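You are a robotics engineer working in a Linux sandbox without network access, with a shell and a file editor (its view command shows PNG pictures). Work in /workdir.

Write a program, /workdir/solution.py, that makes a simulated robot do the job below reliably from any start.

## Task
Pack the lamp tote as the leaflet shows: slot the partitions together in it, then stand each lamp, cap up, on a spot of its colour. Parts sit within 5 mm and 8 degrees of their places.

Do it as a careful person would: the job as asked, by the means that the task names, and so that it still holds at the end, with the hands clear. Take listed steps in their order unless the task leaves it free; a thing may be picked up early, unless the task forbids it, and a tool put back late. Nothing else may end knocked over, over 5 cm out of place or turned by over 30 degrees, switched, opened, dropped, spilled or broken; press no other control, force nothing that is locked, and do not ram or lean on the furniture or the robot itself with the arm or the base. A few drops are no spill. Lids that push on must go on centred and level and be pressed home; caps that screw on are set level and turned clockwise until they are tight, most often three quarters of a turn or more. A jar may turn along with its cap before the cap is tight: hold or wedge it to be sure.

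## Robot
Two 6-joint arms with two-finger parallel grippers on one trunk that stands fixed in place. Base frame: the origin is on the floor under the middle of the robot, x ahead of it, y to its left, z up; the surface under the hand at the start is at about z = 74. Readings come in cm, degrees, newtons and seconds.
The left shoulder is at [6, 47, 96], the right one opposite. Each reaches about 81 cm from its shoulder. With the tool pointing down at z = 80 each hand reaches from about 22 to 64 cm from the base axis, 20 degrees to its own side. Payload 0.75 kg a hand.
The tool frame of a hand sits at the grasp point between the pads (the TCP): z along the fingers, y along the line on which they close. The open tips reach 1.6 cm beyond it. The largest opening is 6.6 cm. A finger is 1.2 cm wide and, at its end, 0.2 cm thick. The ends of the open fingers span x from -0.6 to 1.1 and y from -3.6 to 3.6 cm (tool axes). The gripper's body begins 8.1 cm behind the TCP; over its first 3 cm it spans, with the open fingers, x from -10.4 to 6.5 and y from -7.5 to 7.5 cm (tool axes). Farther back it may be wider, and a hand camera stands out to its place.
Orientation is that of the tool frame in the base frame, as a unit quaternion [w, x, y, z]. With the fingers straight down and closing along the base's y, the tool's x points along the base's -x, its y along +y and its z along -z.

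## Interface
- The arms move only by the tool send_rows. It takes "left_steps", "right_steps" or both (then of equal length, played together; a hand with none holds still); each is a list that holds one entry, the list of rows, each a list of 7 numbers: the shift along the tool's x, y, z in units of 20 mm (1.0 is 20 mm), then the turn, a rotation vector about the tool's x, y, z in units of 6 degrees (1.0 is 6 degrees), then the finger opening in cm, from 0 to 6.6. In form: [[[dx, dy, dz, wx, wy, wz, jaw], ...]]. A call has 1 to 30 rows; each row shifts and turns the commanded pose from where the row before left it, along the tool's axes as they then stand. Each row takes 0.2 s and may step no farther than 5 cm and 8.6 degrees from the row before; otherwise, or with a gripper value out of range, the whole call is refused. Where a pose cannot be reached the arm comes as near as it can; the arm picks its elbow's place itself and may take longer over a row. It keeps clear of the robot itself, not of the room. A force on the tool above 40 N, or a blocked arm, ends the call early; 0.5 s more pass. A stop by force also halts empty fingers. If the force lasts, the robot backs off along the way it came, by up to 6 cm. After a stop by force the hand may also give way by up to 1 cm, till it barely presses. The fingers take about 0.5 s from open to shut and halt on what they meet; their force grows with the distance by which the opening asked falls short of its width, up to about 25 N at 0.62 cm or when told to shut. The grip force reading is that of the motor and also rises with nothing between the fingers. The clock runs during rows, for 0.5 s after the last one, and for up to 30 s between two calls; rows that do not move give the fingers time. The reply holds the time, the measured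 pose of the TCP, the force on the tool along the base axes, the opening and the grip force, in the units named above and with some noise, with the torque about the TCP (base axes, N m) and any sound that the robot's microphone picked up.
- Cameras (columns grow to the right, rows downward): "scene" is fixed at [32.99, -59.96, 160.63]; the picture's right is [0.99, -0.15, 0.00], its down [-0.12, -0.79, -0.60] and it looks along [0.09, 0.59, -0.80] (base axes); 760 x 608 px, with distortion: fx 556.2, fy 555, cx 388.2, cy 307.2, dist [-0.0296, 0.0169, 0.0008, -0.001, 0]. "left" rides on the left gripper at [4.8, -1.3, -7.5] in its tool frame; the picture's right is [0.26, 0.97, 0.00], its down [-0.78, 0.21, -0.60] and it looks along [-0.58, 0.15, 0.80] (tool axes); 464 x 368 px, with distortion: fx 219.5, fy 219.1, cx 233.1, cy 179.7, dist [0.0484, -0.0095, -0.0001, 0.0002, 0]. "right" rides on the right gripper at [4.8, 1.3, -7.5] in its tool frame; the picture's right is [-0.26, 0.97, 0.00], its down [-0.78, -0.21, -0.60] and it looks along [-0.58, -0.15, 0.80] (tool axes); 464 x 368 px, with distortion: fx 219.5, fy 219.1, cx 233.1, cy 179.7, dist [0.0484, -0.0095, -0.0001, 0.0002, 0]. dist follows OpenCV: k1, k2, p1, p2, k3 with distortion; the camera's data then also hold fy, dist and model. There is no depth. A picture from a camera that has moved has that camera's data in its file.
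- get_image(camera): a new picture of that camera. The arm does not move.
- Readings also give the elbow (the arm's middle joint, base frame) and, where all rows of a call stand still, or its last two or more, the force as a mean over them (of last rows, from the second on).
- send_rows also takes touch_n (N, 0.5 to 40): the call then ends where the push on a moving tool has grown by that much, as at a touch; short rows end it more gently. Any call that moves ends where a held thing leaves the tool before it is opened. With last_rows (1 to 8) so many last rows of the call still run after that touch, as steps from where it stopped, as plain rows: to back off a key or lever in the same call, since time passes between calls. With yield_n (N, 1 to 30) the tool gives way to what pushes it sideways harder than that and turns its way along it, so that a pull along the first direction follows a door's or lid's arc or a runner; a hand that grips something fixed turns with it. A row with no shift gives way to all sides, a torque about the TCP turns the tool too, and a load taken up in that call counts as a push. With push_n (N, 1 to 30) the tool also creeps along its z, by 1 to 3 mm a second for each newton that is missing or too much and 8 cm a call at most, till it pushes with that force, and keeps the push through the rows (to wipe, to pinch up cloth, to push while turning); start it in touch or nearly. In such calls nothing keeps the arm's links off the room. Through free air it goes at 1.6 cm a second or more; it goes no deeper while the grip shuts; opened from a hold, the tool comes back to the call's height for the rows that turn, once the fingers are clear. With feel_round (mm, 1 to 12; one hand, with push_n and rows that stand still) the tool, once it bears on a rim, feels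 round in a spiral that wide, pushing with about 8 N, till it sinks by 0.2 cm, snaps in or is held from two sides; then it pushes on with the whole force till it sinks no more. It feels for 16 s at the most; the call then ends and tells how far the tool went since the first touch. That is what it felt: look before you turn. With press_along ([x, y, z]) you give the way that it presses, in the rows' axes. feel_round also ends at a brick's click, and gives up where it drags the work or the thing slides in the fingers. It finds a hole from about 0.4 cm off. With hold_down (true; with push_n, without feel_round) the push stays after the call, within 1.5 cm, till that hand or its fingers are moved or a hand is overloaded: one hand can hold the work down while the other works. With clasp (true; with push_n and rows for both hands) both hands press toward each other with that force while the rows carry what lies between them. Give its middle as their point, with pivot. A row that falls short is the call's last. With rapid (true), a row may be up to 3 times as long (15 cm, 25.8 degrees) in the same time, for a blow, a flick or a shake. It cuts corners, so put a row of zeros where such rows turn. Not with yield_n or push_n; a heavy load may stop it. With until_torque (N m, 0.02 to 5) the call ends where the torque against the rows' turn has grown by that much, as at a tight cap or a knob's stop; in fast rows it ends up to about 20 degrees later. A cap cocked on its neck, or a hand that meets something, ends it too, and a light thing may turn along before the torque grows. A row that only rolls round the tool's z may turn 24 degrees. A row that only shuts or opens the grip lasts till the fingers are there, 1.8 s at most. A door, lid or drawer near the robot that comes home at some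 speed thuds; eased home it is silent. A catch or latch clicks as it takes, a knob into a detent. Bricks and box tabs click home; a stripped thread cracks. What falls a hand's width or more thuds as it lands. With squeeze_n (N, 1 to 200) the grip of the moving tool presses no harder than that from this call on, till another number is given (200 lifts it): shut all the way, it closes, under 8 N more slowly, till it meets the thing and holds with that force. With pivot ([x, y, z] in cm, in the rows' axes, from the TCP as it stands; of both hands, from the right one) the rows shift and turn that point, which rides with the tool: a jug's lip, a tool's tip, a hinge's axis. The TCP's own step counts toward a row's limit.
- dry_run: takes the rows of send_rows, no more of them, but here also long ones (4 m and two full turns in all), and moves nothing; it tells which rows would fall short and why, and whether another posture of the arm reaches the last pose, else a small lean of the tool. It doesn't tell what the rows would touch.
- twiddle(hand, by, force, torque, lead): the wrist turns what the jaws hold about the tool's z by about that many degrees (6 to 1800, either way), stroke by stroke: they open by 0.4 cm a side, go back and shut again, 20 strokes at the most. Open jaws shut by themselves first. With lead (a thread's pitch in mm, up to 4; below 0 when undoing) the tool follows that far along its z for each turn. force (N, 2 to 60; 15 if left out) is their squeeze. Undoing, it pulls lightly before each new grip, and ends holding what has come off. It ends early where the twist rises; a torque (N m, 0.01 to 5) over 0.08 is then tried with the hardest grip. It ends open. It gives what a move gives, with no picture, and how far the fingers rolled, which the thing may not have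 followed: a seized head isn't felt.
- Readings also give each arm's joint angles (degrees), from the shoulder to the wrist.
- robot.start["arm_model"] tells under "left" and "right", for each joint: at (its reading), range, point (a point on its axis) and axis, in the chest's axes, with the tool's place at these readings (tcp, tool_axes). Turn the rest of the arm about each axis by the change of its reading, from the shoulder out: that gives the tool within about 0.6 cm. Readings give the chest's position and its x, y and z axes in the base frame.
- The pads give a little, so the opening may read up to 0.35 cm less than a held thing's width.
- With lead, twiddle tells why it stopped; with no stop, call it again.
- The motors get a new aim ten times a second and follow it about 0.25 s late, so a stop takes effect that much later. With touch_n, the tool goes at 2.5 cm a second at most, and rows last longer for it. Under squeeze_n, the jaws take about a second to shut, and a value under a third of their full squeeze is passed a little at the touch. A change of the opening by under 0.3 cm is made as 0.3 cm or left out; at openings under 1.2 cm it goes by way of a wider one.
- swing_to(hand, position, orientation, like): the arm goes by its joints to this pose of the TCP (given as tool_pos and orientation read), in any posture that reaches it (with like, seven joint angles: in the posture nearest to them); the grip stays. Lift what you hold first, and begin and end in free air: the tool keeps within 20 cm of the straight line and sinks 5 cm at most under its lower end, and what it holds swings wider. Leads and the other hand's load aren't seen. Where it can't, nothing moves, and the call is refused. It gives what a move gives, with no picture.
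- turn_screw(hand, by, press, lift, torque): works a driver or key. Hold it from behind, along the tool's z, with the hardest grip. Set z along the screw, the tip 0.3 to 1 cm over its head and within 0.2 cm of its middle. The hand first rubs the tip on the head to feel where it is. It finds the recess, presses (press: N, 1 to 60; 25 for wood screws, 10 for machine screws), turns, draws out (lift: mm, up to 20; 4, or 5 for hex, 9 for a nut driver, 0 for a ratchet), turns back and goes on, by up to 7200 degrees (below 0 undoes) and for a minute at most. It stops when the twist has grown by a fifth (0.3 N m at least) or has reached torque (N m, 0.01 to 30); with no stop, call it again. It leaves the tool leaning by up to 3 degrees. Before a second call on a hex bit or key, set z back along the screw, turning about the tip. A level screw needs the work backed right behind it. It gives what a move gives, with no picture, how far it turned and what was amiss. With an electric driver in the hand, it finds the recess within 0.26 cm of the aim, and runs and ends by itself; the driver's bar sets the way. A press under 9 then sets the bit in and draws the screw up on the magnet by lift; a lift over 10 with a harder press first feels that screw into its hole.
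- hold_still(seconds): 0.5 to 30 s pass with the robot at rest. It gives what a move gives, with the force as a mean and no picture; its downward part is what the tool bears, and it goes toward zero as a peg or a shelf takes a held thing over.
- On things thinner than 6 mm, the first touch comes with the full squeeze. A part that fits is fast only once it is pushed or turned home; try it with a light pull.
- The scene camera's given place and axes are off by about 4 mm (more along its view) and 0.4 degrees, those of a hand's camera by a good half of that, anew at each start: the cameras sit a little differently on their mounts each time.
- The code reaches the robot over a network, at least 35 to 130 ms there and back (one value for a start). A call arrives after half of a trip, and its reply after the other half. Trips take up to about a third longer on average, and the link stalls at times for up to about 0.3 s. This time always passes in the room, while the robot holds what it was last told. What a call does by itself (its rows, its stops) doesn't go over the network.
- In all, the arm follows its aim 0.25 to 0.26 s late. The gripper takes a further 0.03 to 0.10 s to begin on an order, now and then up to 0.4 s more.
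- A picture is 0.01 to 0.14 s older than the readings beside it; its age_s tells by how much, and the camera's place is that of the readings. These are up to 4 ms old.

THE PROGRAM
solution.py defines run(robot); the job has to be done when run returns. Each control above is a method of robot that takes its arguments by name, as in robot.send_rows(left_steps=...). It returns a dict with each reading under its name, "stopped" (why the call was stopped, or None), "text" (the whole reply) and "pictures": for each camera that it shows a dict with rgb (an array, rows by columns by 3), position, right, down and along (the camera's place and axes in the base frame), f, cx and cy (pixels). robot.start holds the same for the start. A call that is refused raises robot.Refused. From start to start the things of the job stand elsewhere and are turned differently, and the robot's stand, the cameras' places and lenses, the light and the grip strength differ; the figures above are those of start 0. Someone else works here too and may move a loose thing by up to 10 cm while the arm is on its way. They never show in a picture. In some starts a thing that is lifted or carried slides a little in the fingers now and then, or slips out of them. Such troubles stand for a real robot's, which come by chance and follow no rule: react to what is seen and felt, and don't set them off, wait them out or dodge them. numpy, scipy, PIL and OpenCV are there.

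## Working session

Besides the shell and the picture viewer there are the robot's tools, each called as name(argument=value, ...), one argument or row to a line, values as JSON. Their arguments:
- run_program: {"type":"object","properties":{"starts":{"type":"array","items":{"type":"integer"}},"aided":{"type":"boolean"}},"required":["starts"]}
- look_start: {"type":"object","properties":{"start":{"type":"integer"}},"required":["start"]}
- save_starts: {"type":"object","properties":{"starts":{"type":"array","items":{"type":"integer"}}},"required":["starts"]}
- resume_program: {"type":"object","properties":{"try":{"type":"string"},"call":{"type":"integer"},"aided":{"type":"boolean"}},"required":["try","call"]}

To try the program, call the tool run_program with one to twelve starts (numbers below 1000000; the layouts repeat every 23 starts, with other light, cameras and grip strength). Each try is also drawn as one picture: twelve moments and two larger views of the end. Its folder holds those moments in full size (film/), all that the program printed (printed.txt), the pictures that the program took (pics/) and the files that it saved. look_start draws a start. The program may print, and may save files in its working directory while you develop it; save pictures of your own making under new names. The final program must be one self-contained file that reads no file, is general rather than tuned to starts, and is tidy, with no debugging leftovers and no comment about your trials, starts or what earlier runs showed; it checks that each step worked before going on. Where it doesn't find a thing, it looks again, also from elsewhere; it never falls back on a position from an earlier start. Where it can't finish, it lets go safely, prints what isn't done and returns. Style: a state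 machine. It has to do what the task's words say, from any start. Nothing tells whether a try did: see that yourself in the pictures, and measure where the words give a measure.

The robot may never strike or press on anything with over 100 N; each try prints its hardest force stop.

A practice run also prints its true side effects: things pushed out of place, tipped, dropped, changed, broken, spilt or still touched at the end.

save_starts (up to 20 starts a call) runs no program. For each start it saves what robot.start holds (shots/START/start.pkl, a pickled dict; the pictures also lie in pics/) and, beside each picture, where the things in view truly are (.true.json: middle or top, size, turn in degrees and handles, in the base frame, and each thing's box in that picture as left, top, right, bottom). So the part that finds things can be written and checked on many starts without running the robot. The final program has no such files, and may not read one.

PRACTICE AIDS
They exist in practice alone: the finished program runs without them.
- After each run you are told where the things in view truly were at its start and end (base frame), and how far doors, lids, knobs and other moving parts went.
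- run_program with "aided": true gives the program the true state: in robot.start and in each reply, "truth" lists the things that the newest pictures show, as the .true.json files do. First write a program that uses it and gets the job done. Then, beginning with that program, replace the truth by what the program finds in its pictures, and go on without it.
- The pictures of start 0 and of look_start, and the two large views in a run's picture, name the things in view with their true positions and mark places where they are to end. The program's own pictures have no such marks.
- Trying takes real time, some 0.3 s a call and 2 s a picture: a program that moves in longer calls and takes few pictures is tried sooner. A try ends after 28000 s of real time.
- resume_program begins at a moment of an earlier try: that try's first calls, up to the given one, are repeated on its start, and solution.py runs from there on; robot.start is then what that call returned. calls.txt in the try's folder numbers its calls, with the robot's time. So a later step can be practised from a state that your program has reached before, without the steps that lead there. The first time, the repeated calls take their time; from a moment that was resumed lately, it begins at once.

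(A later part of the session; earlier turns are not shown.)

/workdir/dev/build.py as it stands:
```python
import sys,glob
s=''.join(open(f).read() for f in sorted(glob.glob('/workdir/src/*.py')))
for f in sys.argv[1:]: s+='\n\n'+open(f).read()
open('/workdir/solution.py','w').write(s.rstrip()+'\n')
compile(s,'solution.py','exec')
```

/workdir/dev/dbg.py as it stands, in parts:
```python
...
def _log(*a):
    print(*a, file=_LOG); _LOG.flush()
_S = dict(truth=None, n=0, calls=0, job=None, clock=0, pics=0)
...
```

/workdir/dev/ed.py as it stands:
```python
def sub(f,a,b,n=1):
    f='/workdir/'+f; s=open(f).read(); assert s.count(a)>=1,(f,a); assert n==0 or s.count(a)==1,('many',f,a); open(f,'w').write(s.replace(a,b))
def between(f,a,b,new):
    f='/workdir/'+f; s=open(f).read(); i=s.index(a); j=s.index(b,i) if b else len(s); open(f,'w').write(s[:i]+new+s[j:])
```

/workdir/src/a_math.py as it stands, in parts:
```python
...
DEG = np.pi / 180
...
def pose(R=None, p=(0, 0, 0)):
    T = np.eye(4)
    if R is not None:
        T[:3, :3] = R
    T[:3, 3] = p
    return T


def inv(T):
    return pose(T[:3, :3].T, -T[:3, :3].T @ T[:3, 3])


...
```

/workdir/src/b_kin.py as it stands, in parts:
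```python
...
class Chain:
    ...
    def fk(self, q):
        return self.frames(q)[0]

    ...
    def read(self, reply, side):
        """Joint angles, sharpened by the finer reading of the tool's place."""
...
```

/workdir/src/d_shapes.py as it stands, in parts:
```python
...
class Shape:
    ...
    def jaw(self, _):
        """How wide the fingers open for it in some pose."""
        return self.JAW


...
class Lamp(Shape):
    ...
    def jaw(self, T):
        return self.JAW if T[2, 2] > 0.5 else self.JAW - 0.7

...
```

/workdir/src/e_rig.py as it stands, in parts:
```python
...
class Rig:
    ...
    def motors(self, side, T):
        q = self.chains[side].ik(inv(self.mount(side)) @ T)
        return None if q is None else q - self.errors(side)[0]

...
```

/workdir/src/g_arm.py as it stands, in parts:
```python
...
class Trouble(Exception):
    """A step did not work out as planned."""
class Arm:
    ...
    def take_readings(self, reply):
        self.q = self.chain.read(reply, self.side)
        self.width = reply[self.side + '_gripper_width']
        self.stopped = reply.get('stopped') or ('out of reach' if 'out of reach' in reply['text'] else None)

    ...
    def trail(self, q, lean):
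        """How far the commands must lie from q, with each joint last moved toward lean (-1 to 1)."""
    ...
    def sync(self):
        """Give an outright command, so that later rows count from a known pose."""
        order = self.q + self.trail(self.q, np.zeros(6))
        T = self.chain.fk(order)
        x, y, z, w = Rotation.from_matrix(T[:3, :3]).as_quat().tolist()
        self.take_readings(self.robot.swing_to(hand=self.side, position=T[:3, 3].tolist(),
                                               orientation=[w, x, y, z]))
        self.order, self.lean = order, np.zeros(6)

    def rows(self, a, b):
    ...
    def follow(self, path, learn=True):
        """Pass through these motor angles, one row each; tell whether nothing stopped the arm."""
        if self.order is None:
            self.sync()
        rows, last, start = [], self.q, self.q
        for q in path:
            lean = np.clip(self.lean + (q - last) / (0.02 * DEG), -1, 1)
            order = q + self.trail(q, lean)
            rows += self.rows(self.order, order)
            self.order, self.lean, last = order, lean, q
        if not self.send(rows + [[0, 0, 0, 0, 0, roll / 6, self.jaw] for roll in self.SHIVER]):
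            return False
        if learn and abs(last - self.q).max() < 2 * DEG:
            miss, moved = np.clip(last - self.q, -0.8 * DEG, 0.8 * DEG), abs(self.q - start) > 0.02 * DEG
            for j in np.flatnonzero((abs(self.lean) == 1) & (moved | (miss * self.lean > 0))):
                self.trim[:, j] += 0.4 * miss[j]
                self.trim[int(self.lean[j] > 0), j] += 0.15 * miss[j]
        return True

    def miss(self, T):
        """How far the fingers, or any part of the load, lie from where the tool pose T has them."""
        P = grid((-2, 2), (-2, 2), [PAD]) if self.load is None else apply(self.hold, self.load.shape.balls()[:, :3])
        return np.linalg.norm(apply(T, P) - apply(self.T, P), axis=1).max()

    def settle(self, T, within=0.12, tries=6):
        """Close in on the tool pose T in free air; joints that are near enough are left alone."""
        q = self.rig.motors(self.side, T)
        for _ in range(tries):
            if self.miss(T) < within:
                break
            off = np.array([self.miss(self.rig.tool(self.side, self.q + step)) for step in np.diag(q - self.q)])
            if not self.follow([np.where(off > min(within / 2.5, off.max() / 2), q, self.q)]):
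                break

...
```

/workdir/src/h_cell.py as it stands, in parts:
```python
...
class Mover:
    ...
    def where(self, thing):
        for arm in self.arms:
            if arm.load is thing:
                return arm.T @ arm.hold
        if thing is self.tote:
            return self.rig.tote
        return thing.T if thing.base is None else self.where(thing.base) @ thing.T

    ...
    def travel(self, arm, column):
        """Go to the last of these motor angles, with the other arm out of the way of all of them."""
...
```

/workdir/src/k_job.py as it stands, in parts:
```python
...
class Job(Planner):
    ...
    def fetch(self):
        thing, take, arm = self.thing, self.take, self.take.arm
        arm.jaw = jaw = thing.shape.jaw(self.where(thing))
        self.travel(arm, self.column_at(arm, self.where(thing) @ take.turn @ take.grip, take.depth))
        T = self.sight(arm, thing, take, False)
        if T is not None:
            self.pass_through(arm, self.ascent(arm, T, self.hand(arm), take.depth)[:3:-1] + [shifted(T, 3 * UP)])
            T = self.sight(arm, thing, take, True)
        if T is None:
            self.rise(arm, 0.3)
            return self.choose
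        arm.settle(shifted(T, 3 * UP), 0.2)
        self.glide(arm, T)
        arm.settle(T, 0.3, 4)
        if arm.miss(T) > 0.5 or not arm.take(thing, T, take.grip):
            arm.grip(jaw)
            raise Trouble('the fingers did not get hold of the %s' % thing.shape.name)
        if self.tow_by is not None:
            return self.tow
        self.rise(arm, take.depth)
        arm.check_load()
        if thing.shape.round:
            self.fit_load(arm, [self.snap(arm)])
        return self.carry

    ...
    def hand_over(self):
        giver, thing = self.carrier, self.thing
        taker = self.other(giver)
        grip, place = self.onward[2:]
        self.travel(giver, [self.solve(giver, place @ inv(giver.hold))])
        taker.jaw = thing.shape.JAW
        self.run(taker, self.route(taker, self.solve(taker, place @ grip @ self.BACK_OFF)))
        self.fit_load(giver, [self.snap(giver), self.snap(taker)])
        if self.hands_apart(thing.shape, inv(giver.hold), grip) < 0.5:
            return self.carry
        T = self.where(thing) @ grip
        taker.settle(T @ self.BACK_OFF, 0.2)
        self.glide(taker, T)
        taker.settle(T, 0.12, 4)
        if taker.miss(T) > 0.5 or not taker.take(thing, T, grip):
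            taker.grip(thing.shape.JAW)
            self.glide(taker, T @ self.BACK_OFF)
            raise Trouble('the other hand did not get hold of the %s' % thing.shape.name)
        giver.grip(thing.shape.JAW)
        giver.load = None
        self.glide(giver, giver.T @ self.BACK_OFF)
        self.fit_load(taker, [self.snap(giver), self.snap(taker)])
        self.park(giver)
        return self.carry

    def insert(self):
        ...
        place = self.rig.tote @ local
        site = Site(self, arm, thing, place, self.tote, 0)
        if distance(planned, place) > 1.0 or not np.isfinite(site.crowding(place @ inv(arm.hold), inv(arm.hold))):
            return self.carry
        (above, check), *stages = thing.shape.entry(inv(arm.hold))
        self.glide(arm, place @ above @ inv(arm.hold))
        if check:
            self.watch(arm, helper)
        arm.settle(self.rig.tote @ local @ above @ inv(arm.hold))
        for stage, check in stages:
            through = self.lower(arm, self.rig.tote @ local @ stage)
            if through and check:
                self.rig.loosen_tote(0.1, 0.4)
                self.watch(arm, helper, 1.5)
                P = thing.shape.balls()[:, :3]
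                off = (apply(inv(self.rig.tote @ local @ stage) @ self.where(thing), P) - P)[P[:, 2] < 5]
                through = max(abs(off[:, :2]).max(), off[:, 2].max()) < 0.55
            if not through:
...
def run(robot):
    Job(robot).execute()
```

```bash
cd /workdir && cp -r src tmp/src_028 && cat > tmp/e1.py <<'E'
import sys; sys.path.insert(0,'dev')
from ed import *
g='src/g_arm.py'
sub(g,"""        self.q = self.chain.read(reply, self.side)
""","""        self.q, self.posture = self.chain.read(reply, self.side), list(reply[self.side + '_joint angles'])
""")
sub(g,'''        """Give an outright command, so that later rows count from a known pose."""
        order = self.q + self.trail(self.q, np.zeros(6))
        T = self.chain.fk(order)
        x, y, z, w = Rotation.from_matrix(T[:3, :3]).as_quat().tolist()
        self.take_readings(self.robot.swing_to(hand=self.side, position=T[:3, 3].tolist(),
                                               orientation=[w, x, y, z]))
        self.order, self.lean = order, np.zeros(6)
''','''        """Give an outright command: rows count from the command before them, so their small errors add up."""
        self.trim /= 2
        order = self.q + self.trail(self.q, np.zeros(6))
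        T = self.chain.fk(order)
        x, y, z, w = Rotation.from_matrix(T[:3, :3]).as_quat().tolist()
        try:
            self.take_readings(self.robot.swing_to(hand=self.side, position=T[:3, 3].tolist(),
                                                   orientation=[w, x, y, z], like=self.posture))
            self.order, self.lean = order, np.zeros(6)
        except self.robot.Refused:
            self.order = self.q if self.order is None else self.order
''')
sub(g,"abs(last - self.q).max() < 2 * DEG","abs(last - self.q).max() < 4 * DEG")
sub(g,'''    def settle(self, T, within=0.12, tries=6):
        """Close in on the tool pose T in free air; joints that are near enough are left alone."""
        q = self.rig.motors(self.side, T)
        for _ in range(tries):
            if self.miss(T) < within:
                break
''','''    def settle(self, T, within=0.12, tries=10):
        """Close in on the tool pose T in free air, asking less at the last tries; joints near enough are left alone."""
        q = self.rig.motors(self.side, T)
        for k in range(tries):
            if self.miss(T) < within * max(1, (k - 3) / 2):
                break
''')
k='src/k_job.py'
sub(k,"""        arm.jaw = jaw = thing.shape.jaw(self.where(thing))
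        self.travel(""","""        arm.jaw = jaw = thing.shape.jaw(self.where(thing))
        arm.sync()
        self.travel(""")
sub(k,"""        arm.settle(self.rig.tote @ local @ above @ inv(arm.hold))
""","""        T = self.rig.tote @ local @ above @ inv(arm.hold)
        arm.settle(T)
        if arm.miss(T) > 0.5:
            raise Trouble('the %s does not come to rest over its place' % thing.shape.name)
""")
sub(k,"""        taker.jaw = thing.shape.JAW
        self.run(""","""        taker.jaw = thing.shape.JAW
        taker.sync()
        self.run(""")
E
python tmp/e1.py && cat src/i_eyes.py && python dev/build.py dev/dbg.py && grep -n "class _Robot" -A32 dev/dbg.py | cut -c1-200
```

```text
# ---------------------------------------------------------------- looking

TABLE = grid(np.arange(18, 82, 0.8), np.arange(-62, 62, 0.8))


def on_table(turn, shift):
    """The doubt of a thing that rests on the table."""
    return spread(np.array([0.02, 0.02, turn]), np.array([shift, shift, 0.01]))


class Looker(Mover):
    """Finds the things in the cameras' pictures and keeps track of them."""

    def __init__(self, robot):
        super().__init__(robot)
        self.gains = {}
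        self.tote_jumps = 0
        self.mat = np.zeros(len(TABLE), bool)

    def picture(self, camera):
        view = View(self.robot.get_image(camera=camera)['pictures'][camera], self.gains.get(camera))
        self.gains[camera], view.side = view.gain, camera
        return view

    def snap(self, arm):
        """A view from the arm's camera, placed by the calibration, with the robot masked out."""
        view, other = self.picture(arm.side), self.other(arm)
        arm.q = view.q = self.rig.motors_of(arm.side, view.T, arm.q)
        view.T, view.doubt = self.rig.camera(arm.side, view.q), spread(0.15, 0.06)
        view.block_fingers(arm.T, arm.width, 5)
        view.block_fingers(other.T, other.width, 3)
        view.block_balls(self.balls(other, other.q, hand_balls(other.width))[FINGER_BALLS:])
        return view

    def overview(self):
        view = self.picture('scene')
        for arm in self.arms:
            view.block_balls(self.balls(arm, arm.q, hand_balls(arm.width)))
        return view

    def look(self, arm, wary=False):
        """Take a view, bring all that it shows up to date, and return it."""
        view = self.snap(arm)
        self.track_tote(view)
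        self.review(view, wary)
        return view

    def contents(self, base):
        return [thing for thing in self.resting() if thing.base is base]

    def body(self, thing):
        """The thing together with what stands in it."""
        inside = [(t.shape, t.T) for t in self.contents(thing)]
        return Group([(thing.shape, np.eye(4))] + inside) if inside else thing.shape

    def screens(self, without=()):
        """Boxes that hide what lies behind them."""
        return [STAND] + [b for thing in self.things if thing not in without
                          for b in thing.shape.boxes(self.where(thing))]

    def vacated(self, view, thing):
        """Whether the view shows bare mat where the thing should be."""
        P = apply(self.where(thing), np.vstack([M for kind, M in thing.shape.marks() if kind != 'mat']))
        mat, seen = view.lookup(view.kind('mat'), view.project(P))
        seen &= ~hidden(view.T[:3, 3], P, self.screens([thing] + self.contents(thing)))
        return seen.sum() >= 4 and mat[seen].mean() > 0.5

    def colour_at(self, view, T, screens):
        """The colour that the glass of a lamp in this pose shows; None if none is clear."""
        eye = view.T[:3, 3]
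        P = apply(T, LAMPS[0].glass(apply(inv(T), eye)))
        uv = view.project(P[view.sees(P) & ~hidden(eye, P, screens)])
        shares = [view.lookup(view.kind(name), uv)[0].sum() / (len(uv) + 4) for name in COLOURS]
        return int(np.argmax(shares)) if max(shares) > 0.28 else None

    def places(self, view, centre=None, radius=0.0, yaws=(0,), thin=1):
        """Places (x, y, yaw) on the table that lie in the view, within the radius of centre if given."""
        xy = TABLE[(np.rint((TABLE - TABLE[0]) / 0.8) % thin == 0).all(1)]
        if centre is not None:
            xy = xy[np.linalg.norm(xy - centre[:2], axis=1) < radius]
        else:
            xy = xy[view.sees(np.c_[xy, np.full(len(xy), TABLE_Z + 2)])]
        if view.side != 'scene':
            xy = xy[np.linalg.norm(xy - view.T[:2, 3], axis=1) < 48]
        return np.c_[np.repeat(xy, len(yaws), 0), np.tile(yaws, len(xy))]

    def sightings(self, view, body, places, count, screens, cov=on_table(3, 1), rest=np.eye(4), marks=None):
        """Fits of the body, posed by rest, from those places at which its marks show best."""
        marks = [(kind, apply(rest, M)) for kind, M in marks or body.marks()]
        for T, score in propose(view, marks, places, count, 2.0) if len(places) else []:
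            if score > 0.45:
                fit = Fit([view], body, T @ rest, cov, screens, True)
                if fit.share > 0.3:
                    yield Fit([view], body, fit.T, cov / 4, screens, True)

    def track_tote(self, view):
        """Fit the tote, seeking it if it is not in its place, and learn from it.

        Tell whether it was found; None if the view shows too little of its place to say.
        """
        def expected():
            return self.rig.tote_in(view)

        known = self.tote in self.things
        screens, cov = self.screens([self.tote]), self.rig.doubt(expected)
        fit = Fit([view], TOTE, self.rig.tote, cov + on_table(0.7, 0.2), screens)
        if known and not self.tote.doubted:
            slight = fit.hits < 50 and (fit.seen < 25 or fit.share > 0.7)
            if slight or distance(view.T, fit.T) > 48:
                return None
        if not known or not fit.good(0.75, 50):
            yaws = flat_of(self.rig.tote)[2] + np.arange(-45, 46, 3) * DEG if known else np.arange(0, 360, 4) * DEG
            places = self.places(view, self.rig.tote[:3, 3], 13 if known else 26, yaws, 1 if known else 2)
            rough = on_table(2.5, 0.8) + cov * min(1.0, 0.8 / max(cov[5, 5], 1e-3))
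            for T, _ in propose(view, self.body(self.tote).marks(), places, 3, 1.5):
                rival = Fit([view], TOTE, T, rough, screens)
                if rival.hits * rival.share > 1.1 * fit.hits * fit.share:
                    fit = rival
        if not fit.good(0.62, 50):
            return None if known and fit.good(0.5, 50) and distance(fit.T, self.rig.tote) < 0.4 else False
        off = twist_between(self.rig.tote, fit.T)
        if not known:
            self.rig.put_tote(fit.T)
            self.things.append(self.tote)
        elif off @ np.linalg.solve(cov + fit.doubt, off) > 5.5 ** 2:
            self.rig.put_tote(twisted(self.rig.tote, off * [0, 0, 1, 1, 1, 0]), 1.0, 3.0)
            self.tote_jumps += 1
        self.rig.learn(expected, fit)
        self.tote.doubted = False
        view.T = self.rig.camera(view.side, view.q)
        return True

    def refit(self, view, thing):
        """Fit a thing on the table close to its known place; None if too little of it is in sight."""
        screens = self.screens([thing] + self.contents(thing))
        fit = Fit([view], self.body(thing), thing.T, thing.cov + on_table(0.6, 0.2), screens, True)
        if fit.seen < 30 or fit.hits < 25 and fit.share > 0.4:
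            return None
        if thing.shape.round and self.colour_at(view, fit.T, screens) not in (None, thing.shape.colour):
            return False
        if fit.good():
            if np.trace(fit.doubt[3:, 3:]) < 3 * np.trace(thing.cov[3:, 3:]) + 0.01 or distance(fit.T, thing.T) > 0.4:
                thing.T, thing.cov = fit.T, fit.doubt
        return fit.good()

    def review(self, view, wary=False):
        """Check the things on the table against the view, and add those that it newly shows.

        A lamp is given up once its place is seen bare or, when wary, once it does not fit there.
        """
        mat, seen = view.lookup(view.kind('mat'), view.project(np.c_[TABLE, np.full(len(TABLE), TABLE_Z)]))
        self.mat |= seen & (mat > 0.7) & (TABLE[:, 0] < view.T[0, 3] + 8) | (TABLE[:, 0] > 32) & seen & (mat > 0.7)
        view.confirms, view.denies = [], []
        for thing in self.contents(None):
            if thing is not self.tote:
                found = self.refit(view, thing)
                if thing.shape in HOLDERS and (found is False or thing.doubted):
                    found = self.seek_holder(view, thing)
                if found:
                    thing.doubted = False
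                    view.confirms.append(thing)
                elif thing.shape in LAMPS and (wary and found is False or self.vacated(view, thing)):
                    self.things.remove(thing)
                    view.denies.append(thing)
                elif found is False:
                    view.denies.append(thing)
        shapes = [thing.shape for thing in self.things]
        if LEAFLET not in shapes:
            self.seek_leaflet(view)
        for holder in HOLDERS:
            if holder not in shapes:
                self.add_holder(view, holder)
        self.seek_lamps(view)

    def seek_leaflet(self, view):
        places = self.places(view, np.array([72, 0]), 32, np.arange(-32, 33, 4) * DEG, 2)
        places = places[places[:, 0] > 56]
        for fit in self.sightings(view, LEAFLET, places, 1, self.screens()):
            if fit.good(0.7, 30) and np.linalg.eigvalsh(fit.info[3:5, 3:5])[0] > 3:
                self.things.append(Thing(LEAFLET, fit.T, cov=fit.doubt))

    def best_holder(self, view, body, places, screens):
        fits = [fit for fit in self.sightings(view, body, places, 5, screens) if fit.good(0.55, 60)]
        return max(fits, key=lambda fit: fit.merit, default=None)

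    def add_holder(self, view, holder):
        body = Group([(holder, np.eye(4))] + [(holder.plate, seat) for seat in holder.seats])
        places = self.places(view, yaws=np.arange(0, 180, 5) * DEG)
        card, _ = view.lookup(view.kind('card'), view.project(np.c_[places[:, :2], np.full(len(places), TABLE_Z + 1)]))
        fit = self.best_holder(view, body, places[card > 0.3], self.screens())
        if fit is not None and fit.hits > 80:
            thing = Thing(holder, fit.T, cov=fit.doubt)
            self.things += [thing] + [Thing(holder.plate, seat, thing) for seat in holder.seats]
            view.confirms.append(thing)

    def seek_holder(self, view, thing):
        places = self.places(view, thing.T[:3, 3], 13, flat_of(thing.T)[2] + np.arange(-45, 46, 5) * DEG)
        fit = self.best_holder(view, self.body(thing), places, self.screens([thing] + self.contents(thing)))
        if fit is not None:
            thing.T, thing.cov = fit.T, fit.doubt
        return fit is not None

    def seek_lamps(self, view):
        places = self.places(view)
        places = places[self.space(0).gaps(np.c_[places[:, :2], np.tile([TABLE_Z + 1, 1.2], (len(places), 1))]) > 0]
        for lamp in LAMPS:
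            for fit in self.sightings(view, lamp, places, 3, self.screens()):
                free = self.space(0).gaps(np.array([np.r_[fit.T[:3, 3] + UP, 1.2]]))[0] > 0
                if free and fit.good(0.58, 30) and self.colour_at(view, fit.T, self.screens()) == lamp.colour:
                    self.things.append(Thing(lamp, fit.T, cov=fit.doubt))
                    view.confirms.append(self.things[-1])

    def tumbled(self, view, lamp):
        """Fits of a lamp that is not yet known, in any posture, on the table or on the tote; the best first."""
        fits, screens, space = [], self.screens(), self.space(0)
        everywhere = self.places(view, yaws=np.arange(0, 360, 20) * DEG)
        for places, height in ((everywhere, 0), (everywhere[self.over_tote(everywhere)], 4.3)):
            glass = np.c_[places[:, :2], np.tile([TABLE_Z + height + 2.3, 1.0], (len(places), 1))]
            paint, _ = view.lookup(view.kind(COLOURS[lamp.colour]), view.project(glass[:, :3]))
            places = places[paint > 0.4][space.gaps(glass[paint > 0.4]) > 0]
            for tilt in (20, 45, 70, lamp.LYING):
                fits += self.sightings(view, lamp, places, 3, screens, spread(9, 0.6),
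                                       shifted(lamp.fallen(tilt), height * UP), lamp.side_marks())
        fits = [fit for fit in fits if fit.good(0.48, 26) and self.has_room(lamp, fit.T)]
        return sorted(fits, key=lambda fit: -fit.merit)

    def over_tote(self, P):
        return (abs(apply(inv(self.rig.tote), P)[..., :2]) < TOTE.HALF).all(-1)

    def has_room(self, lamp, T):
        """Whether a lamp in this pose would be clear of the known things and of the table."""
        return self.space().gaps(moved_balls(T, lamp.balls())).min() > -1.2

    def add_lamp(self, views, lamp, guesses):
        """Add a lamp in the posture on which several views agree, if there is one."""
        guesses = guesses + [fit.T for view in views for fit in self.tumbled(view, lamp)[:2]]
        fits = [Fit(views, lamp, T, spread(5, 0.5), self.screens(), True) for T in guesses]
        fit = max((fit for fit in fits if self.has_room(lamp, fit.T)), key=lambda fit: fit.merit, default=None)
        if fit is not None and fit.good(0.45, 55):
            T, cov, in_tote = fit.T, fit.doubt, self.over_tote(apply(fit.T, 1.6 * UP))
            ground = TABLE_Z + TOTE.FLOOR * in_tote
            if abs(lamp.lowest(T) - ground) < 0.7:
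                T = shifted(T, (ground - lamp.lowest(T)) * UP)
                T = Fit(views, lamp, T, spread(np.array([1, 1, 2]), np.array([0.2, 0.2, 0.03])), self.screens(), True).T
                if T[2, 2] > np.cos(9 * DEG):
                    T, cov = flat_pose(*apply(T, 5 * UP)[:2], 0, ground), on_table(1, 0.2)
            self.things.append(Thing(lamp, inv(self.rig.tote) @ T, self.tote) if in_tote else Thing(lamp, T, cov=cov))

    def reseat_plates(self, view):
        """Add the partitions that stand in a holder's seat which was thought empty."""
        for holder in (thing for thing in view.confirms if thing.shape in HOLDERS):
            for seat in holder.shape.seats:
                if all(abs(thing.T[1, 3] - seat[1, 3]) > 1 for thing in self.contents(holder)):
                    thing = Thing(holder.shape.plate, seat, holder)
                    if self.fit_seated(view, thing):
                        self.things.append(thing)

    def fit_seated(self, view, thing):
        """Fit a partition in its holder, along which it can slide; None if too little of it is in sight."""
        T = self.where(thing)
        cov = seen_from(T, spread(np.array([0.5, 0.3, 0.3]), np.array([0.4, 0.05, 0.03])), T[:3, 3])
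        fit = Fit([view], thing.shape, T, cov, self.screens([thing]))
        if fit.good(0.55, 20):
            thing.T = thing.T @ pose(None, (inv(T) @ fit.T)[:3, 3] * [1, 0, 0])
        return fit.good(0.55, 20) if fit.seen >= 25 else None

    def fit_load(self, arm, views, margin=1.06):
        """Find how the load sits in the fingers; a far slide has to fit better, by the margin, than a slight one."""
        arm.check_load()
        T, pads, screens = self.where(arm.load), arm.T @ pose(None, PAD * UP), self.screens([arm.load])

        def attempt(slack, slide=0.0):
            cov = spread(np.array([0.8, 2.5 * slack, 0.8]), np.array([0.2 * slack, 0.06, 0.25 * slack]))
            return Fit(views, arm.load.shape, shifted(T, slide * UP), seen_from(pads, cov, T[:3, 3]), screens)

        near, far = attempt(1), attempt(3)
        if len(views) > 1 and not (near.good() or far.good()):
            far = max(far, attempt(3, -1.5), attempt(3, 1.5), key=lambda fit: fit.hits)
        fit = far if far.hits > margin * near.hits + 2 else near
        if fit.good(0.5, 24):
            arm.hold = inv(arm.T) @ fit.T

    def recheck(self, views):
        """Measure anew how the things in the tote stand; return those whose places look empty."""
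        gone = []
        for thing in self.contents(self.tote):
            T, screens = self.where(thing), self.screens([thing])
            fit = Fit(views, thing.shape, T, spread(np.array([0.3, 0.3, 1.5]), np.array([0.15, 0.15, 0.03])), screens)
            if fit.share < 0.5:
                loose = Fit(views, thing.shape, T, spread(5, 0.5), screens)
                fit = loose if loose.good(0.6, 2 * fit.hits + 10) else fit
            if fit.good(0.42, 25):
                thing.T = inv(self.rig.tote) @ fit.T
            elif fit.seen > 60 and fit.share < 0.25:
                gone.append(thing)
        return gone


16:class _Robot:
17-    def __init__(s, r): s.r = r; s.start = r.start; s.Refused = r.Refused
18-    def __getattr__(s, n):
19-        f = getattr(s.r, n)
20-        def g(**k):
21-            o = f(**k); _S['calls'] += 1
22-            if o.get('truth'): _S['truth'] = o['truth']
23-            if 'clock' in o: _S['clock'] = o['clock']
24-            if o.get('stopped') or 'out of reach' in o['text']: _log('   STOPPED', n, o['stopped'], [l for l in o['text'].split('\n') if l.split(':')[0].strip() not in o])
25-            elif n != 'get_image':
26-                extra = [l for l in o['text'].split('\n') if not l.split(':')[0].strip() in o and l.strip()]
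27-                if extra and extra != _S.get('extra'): _log('   text', extra)
28-                _S['extra'] = extra
29-            if n == 'get_image': _S['pic'] = o['pictures'][k['camera']]['rgb']; _S['pics'] += 1
30-            else: _S['reply'] = o
31-            return o
32-        return g
33-def _wrap(cls, name, after=None, before=None):
34-    f = getattr(cls, name)
35-    def g(self, *a, **k):
36-        if before: before(self, *a, **k)
37-        r = f(self, *a, **k)
38-        if after: after(self, r, *a, **k)
39-        return r
40-    g.__name__ = name
41-    setattr(cls, name, g)
42-_ALL = [TOTE, LEAFLET, LONG, SHORT] + HOLDERS + LAMPS
43-def _state(J):
44-    ix = lambda t: None if t is None else J.things.index(t)
45-    return dict(x=J.rig.x.copy(), P=J.rig.P.copy(), mat=J.mat.copy(),
46-                things=[(_ALL.index(t.shape), t.T, ix(t.base), t.cov) for t in J.things],
47-                arms=[dict(q=a.q, width=a.width, jaw=a.jaw, load=ix(a.load), hold=a.hold) for a in J.arms])
48-def _snapped(J, v, *a):
```

```bash
cd /workdir && python - <<'E'
import sys; sys.path.insert(0,'dev')
from ed import *
sub('dev/dbg.py',"            o = f(**k); _S['calls'] += 1\n","""            try: o = f(**k)
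            except s.Refused as e:
                _log('   REFUSED', n, e); raise
            _S['calls'] += 1
""")
E
python dev/build.py dev/dbg.py; python -c "import ast;ast.parse(open('/workdir/solution.py').read())"
```

```text
(no output)
```

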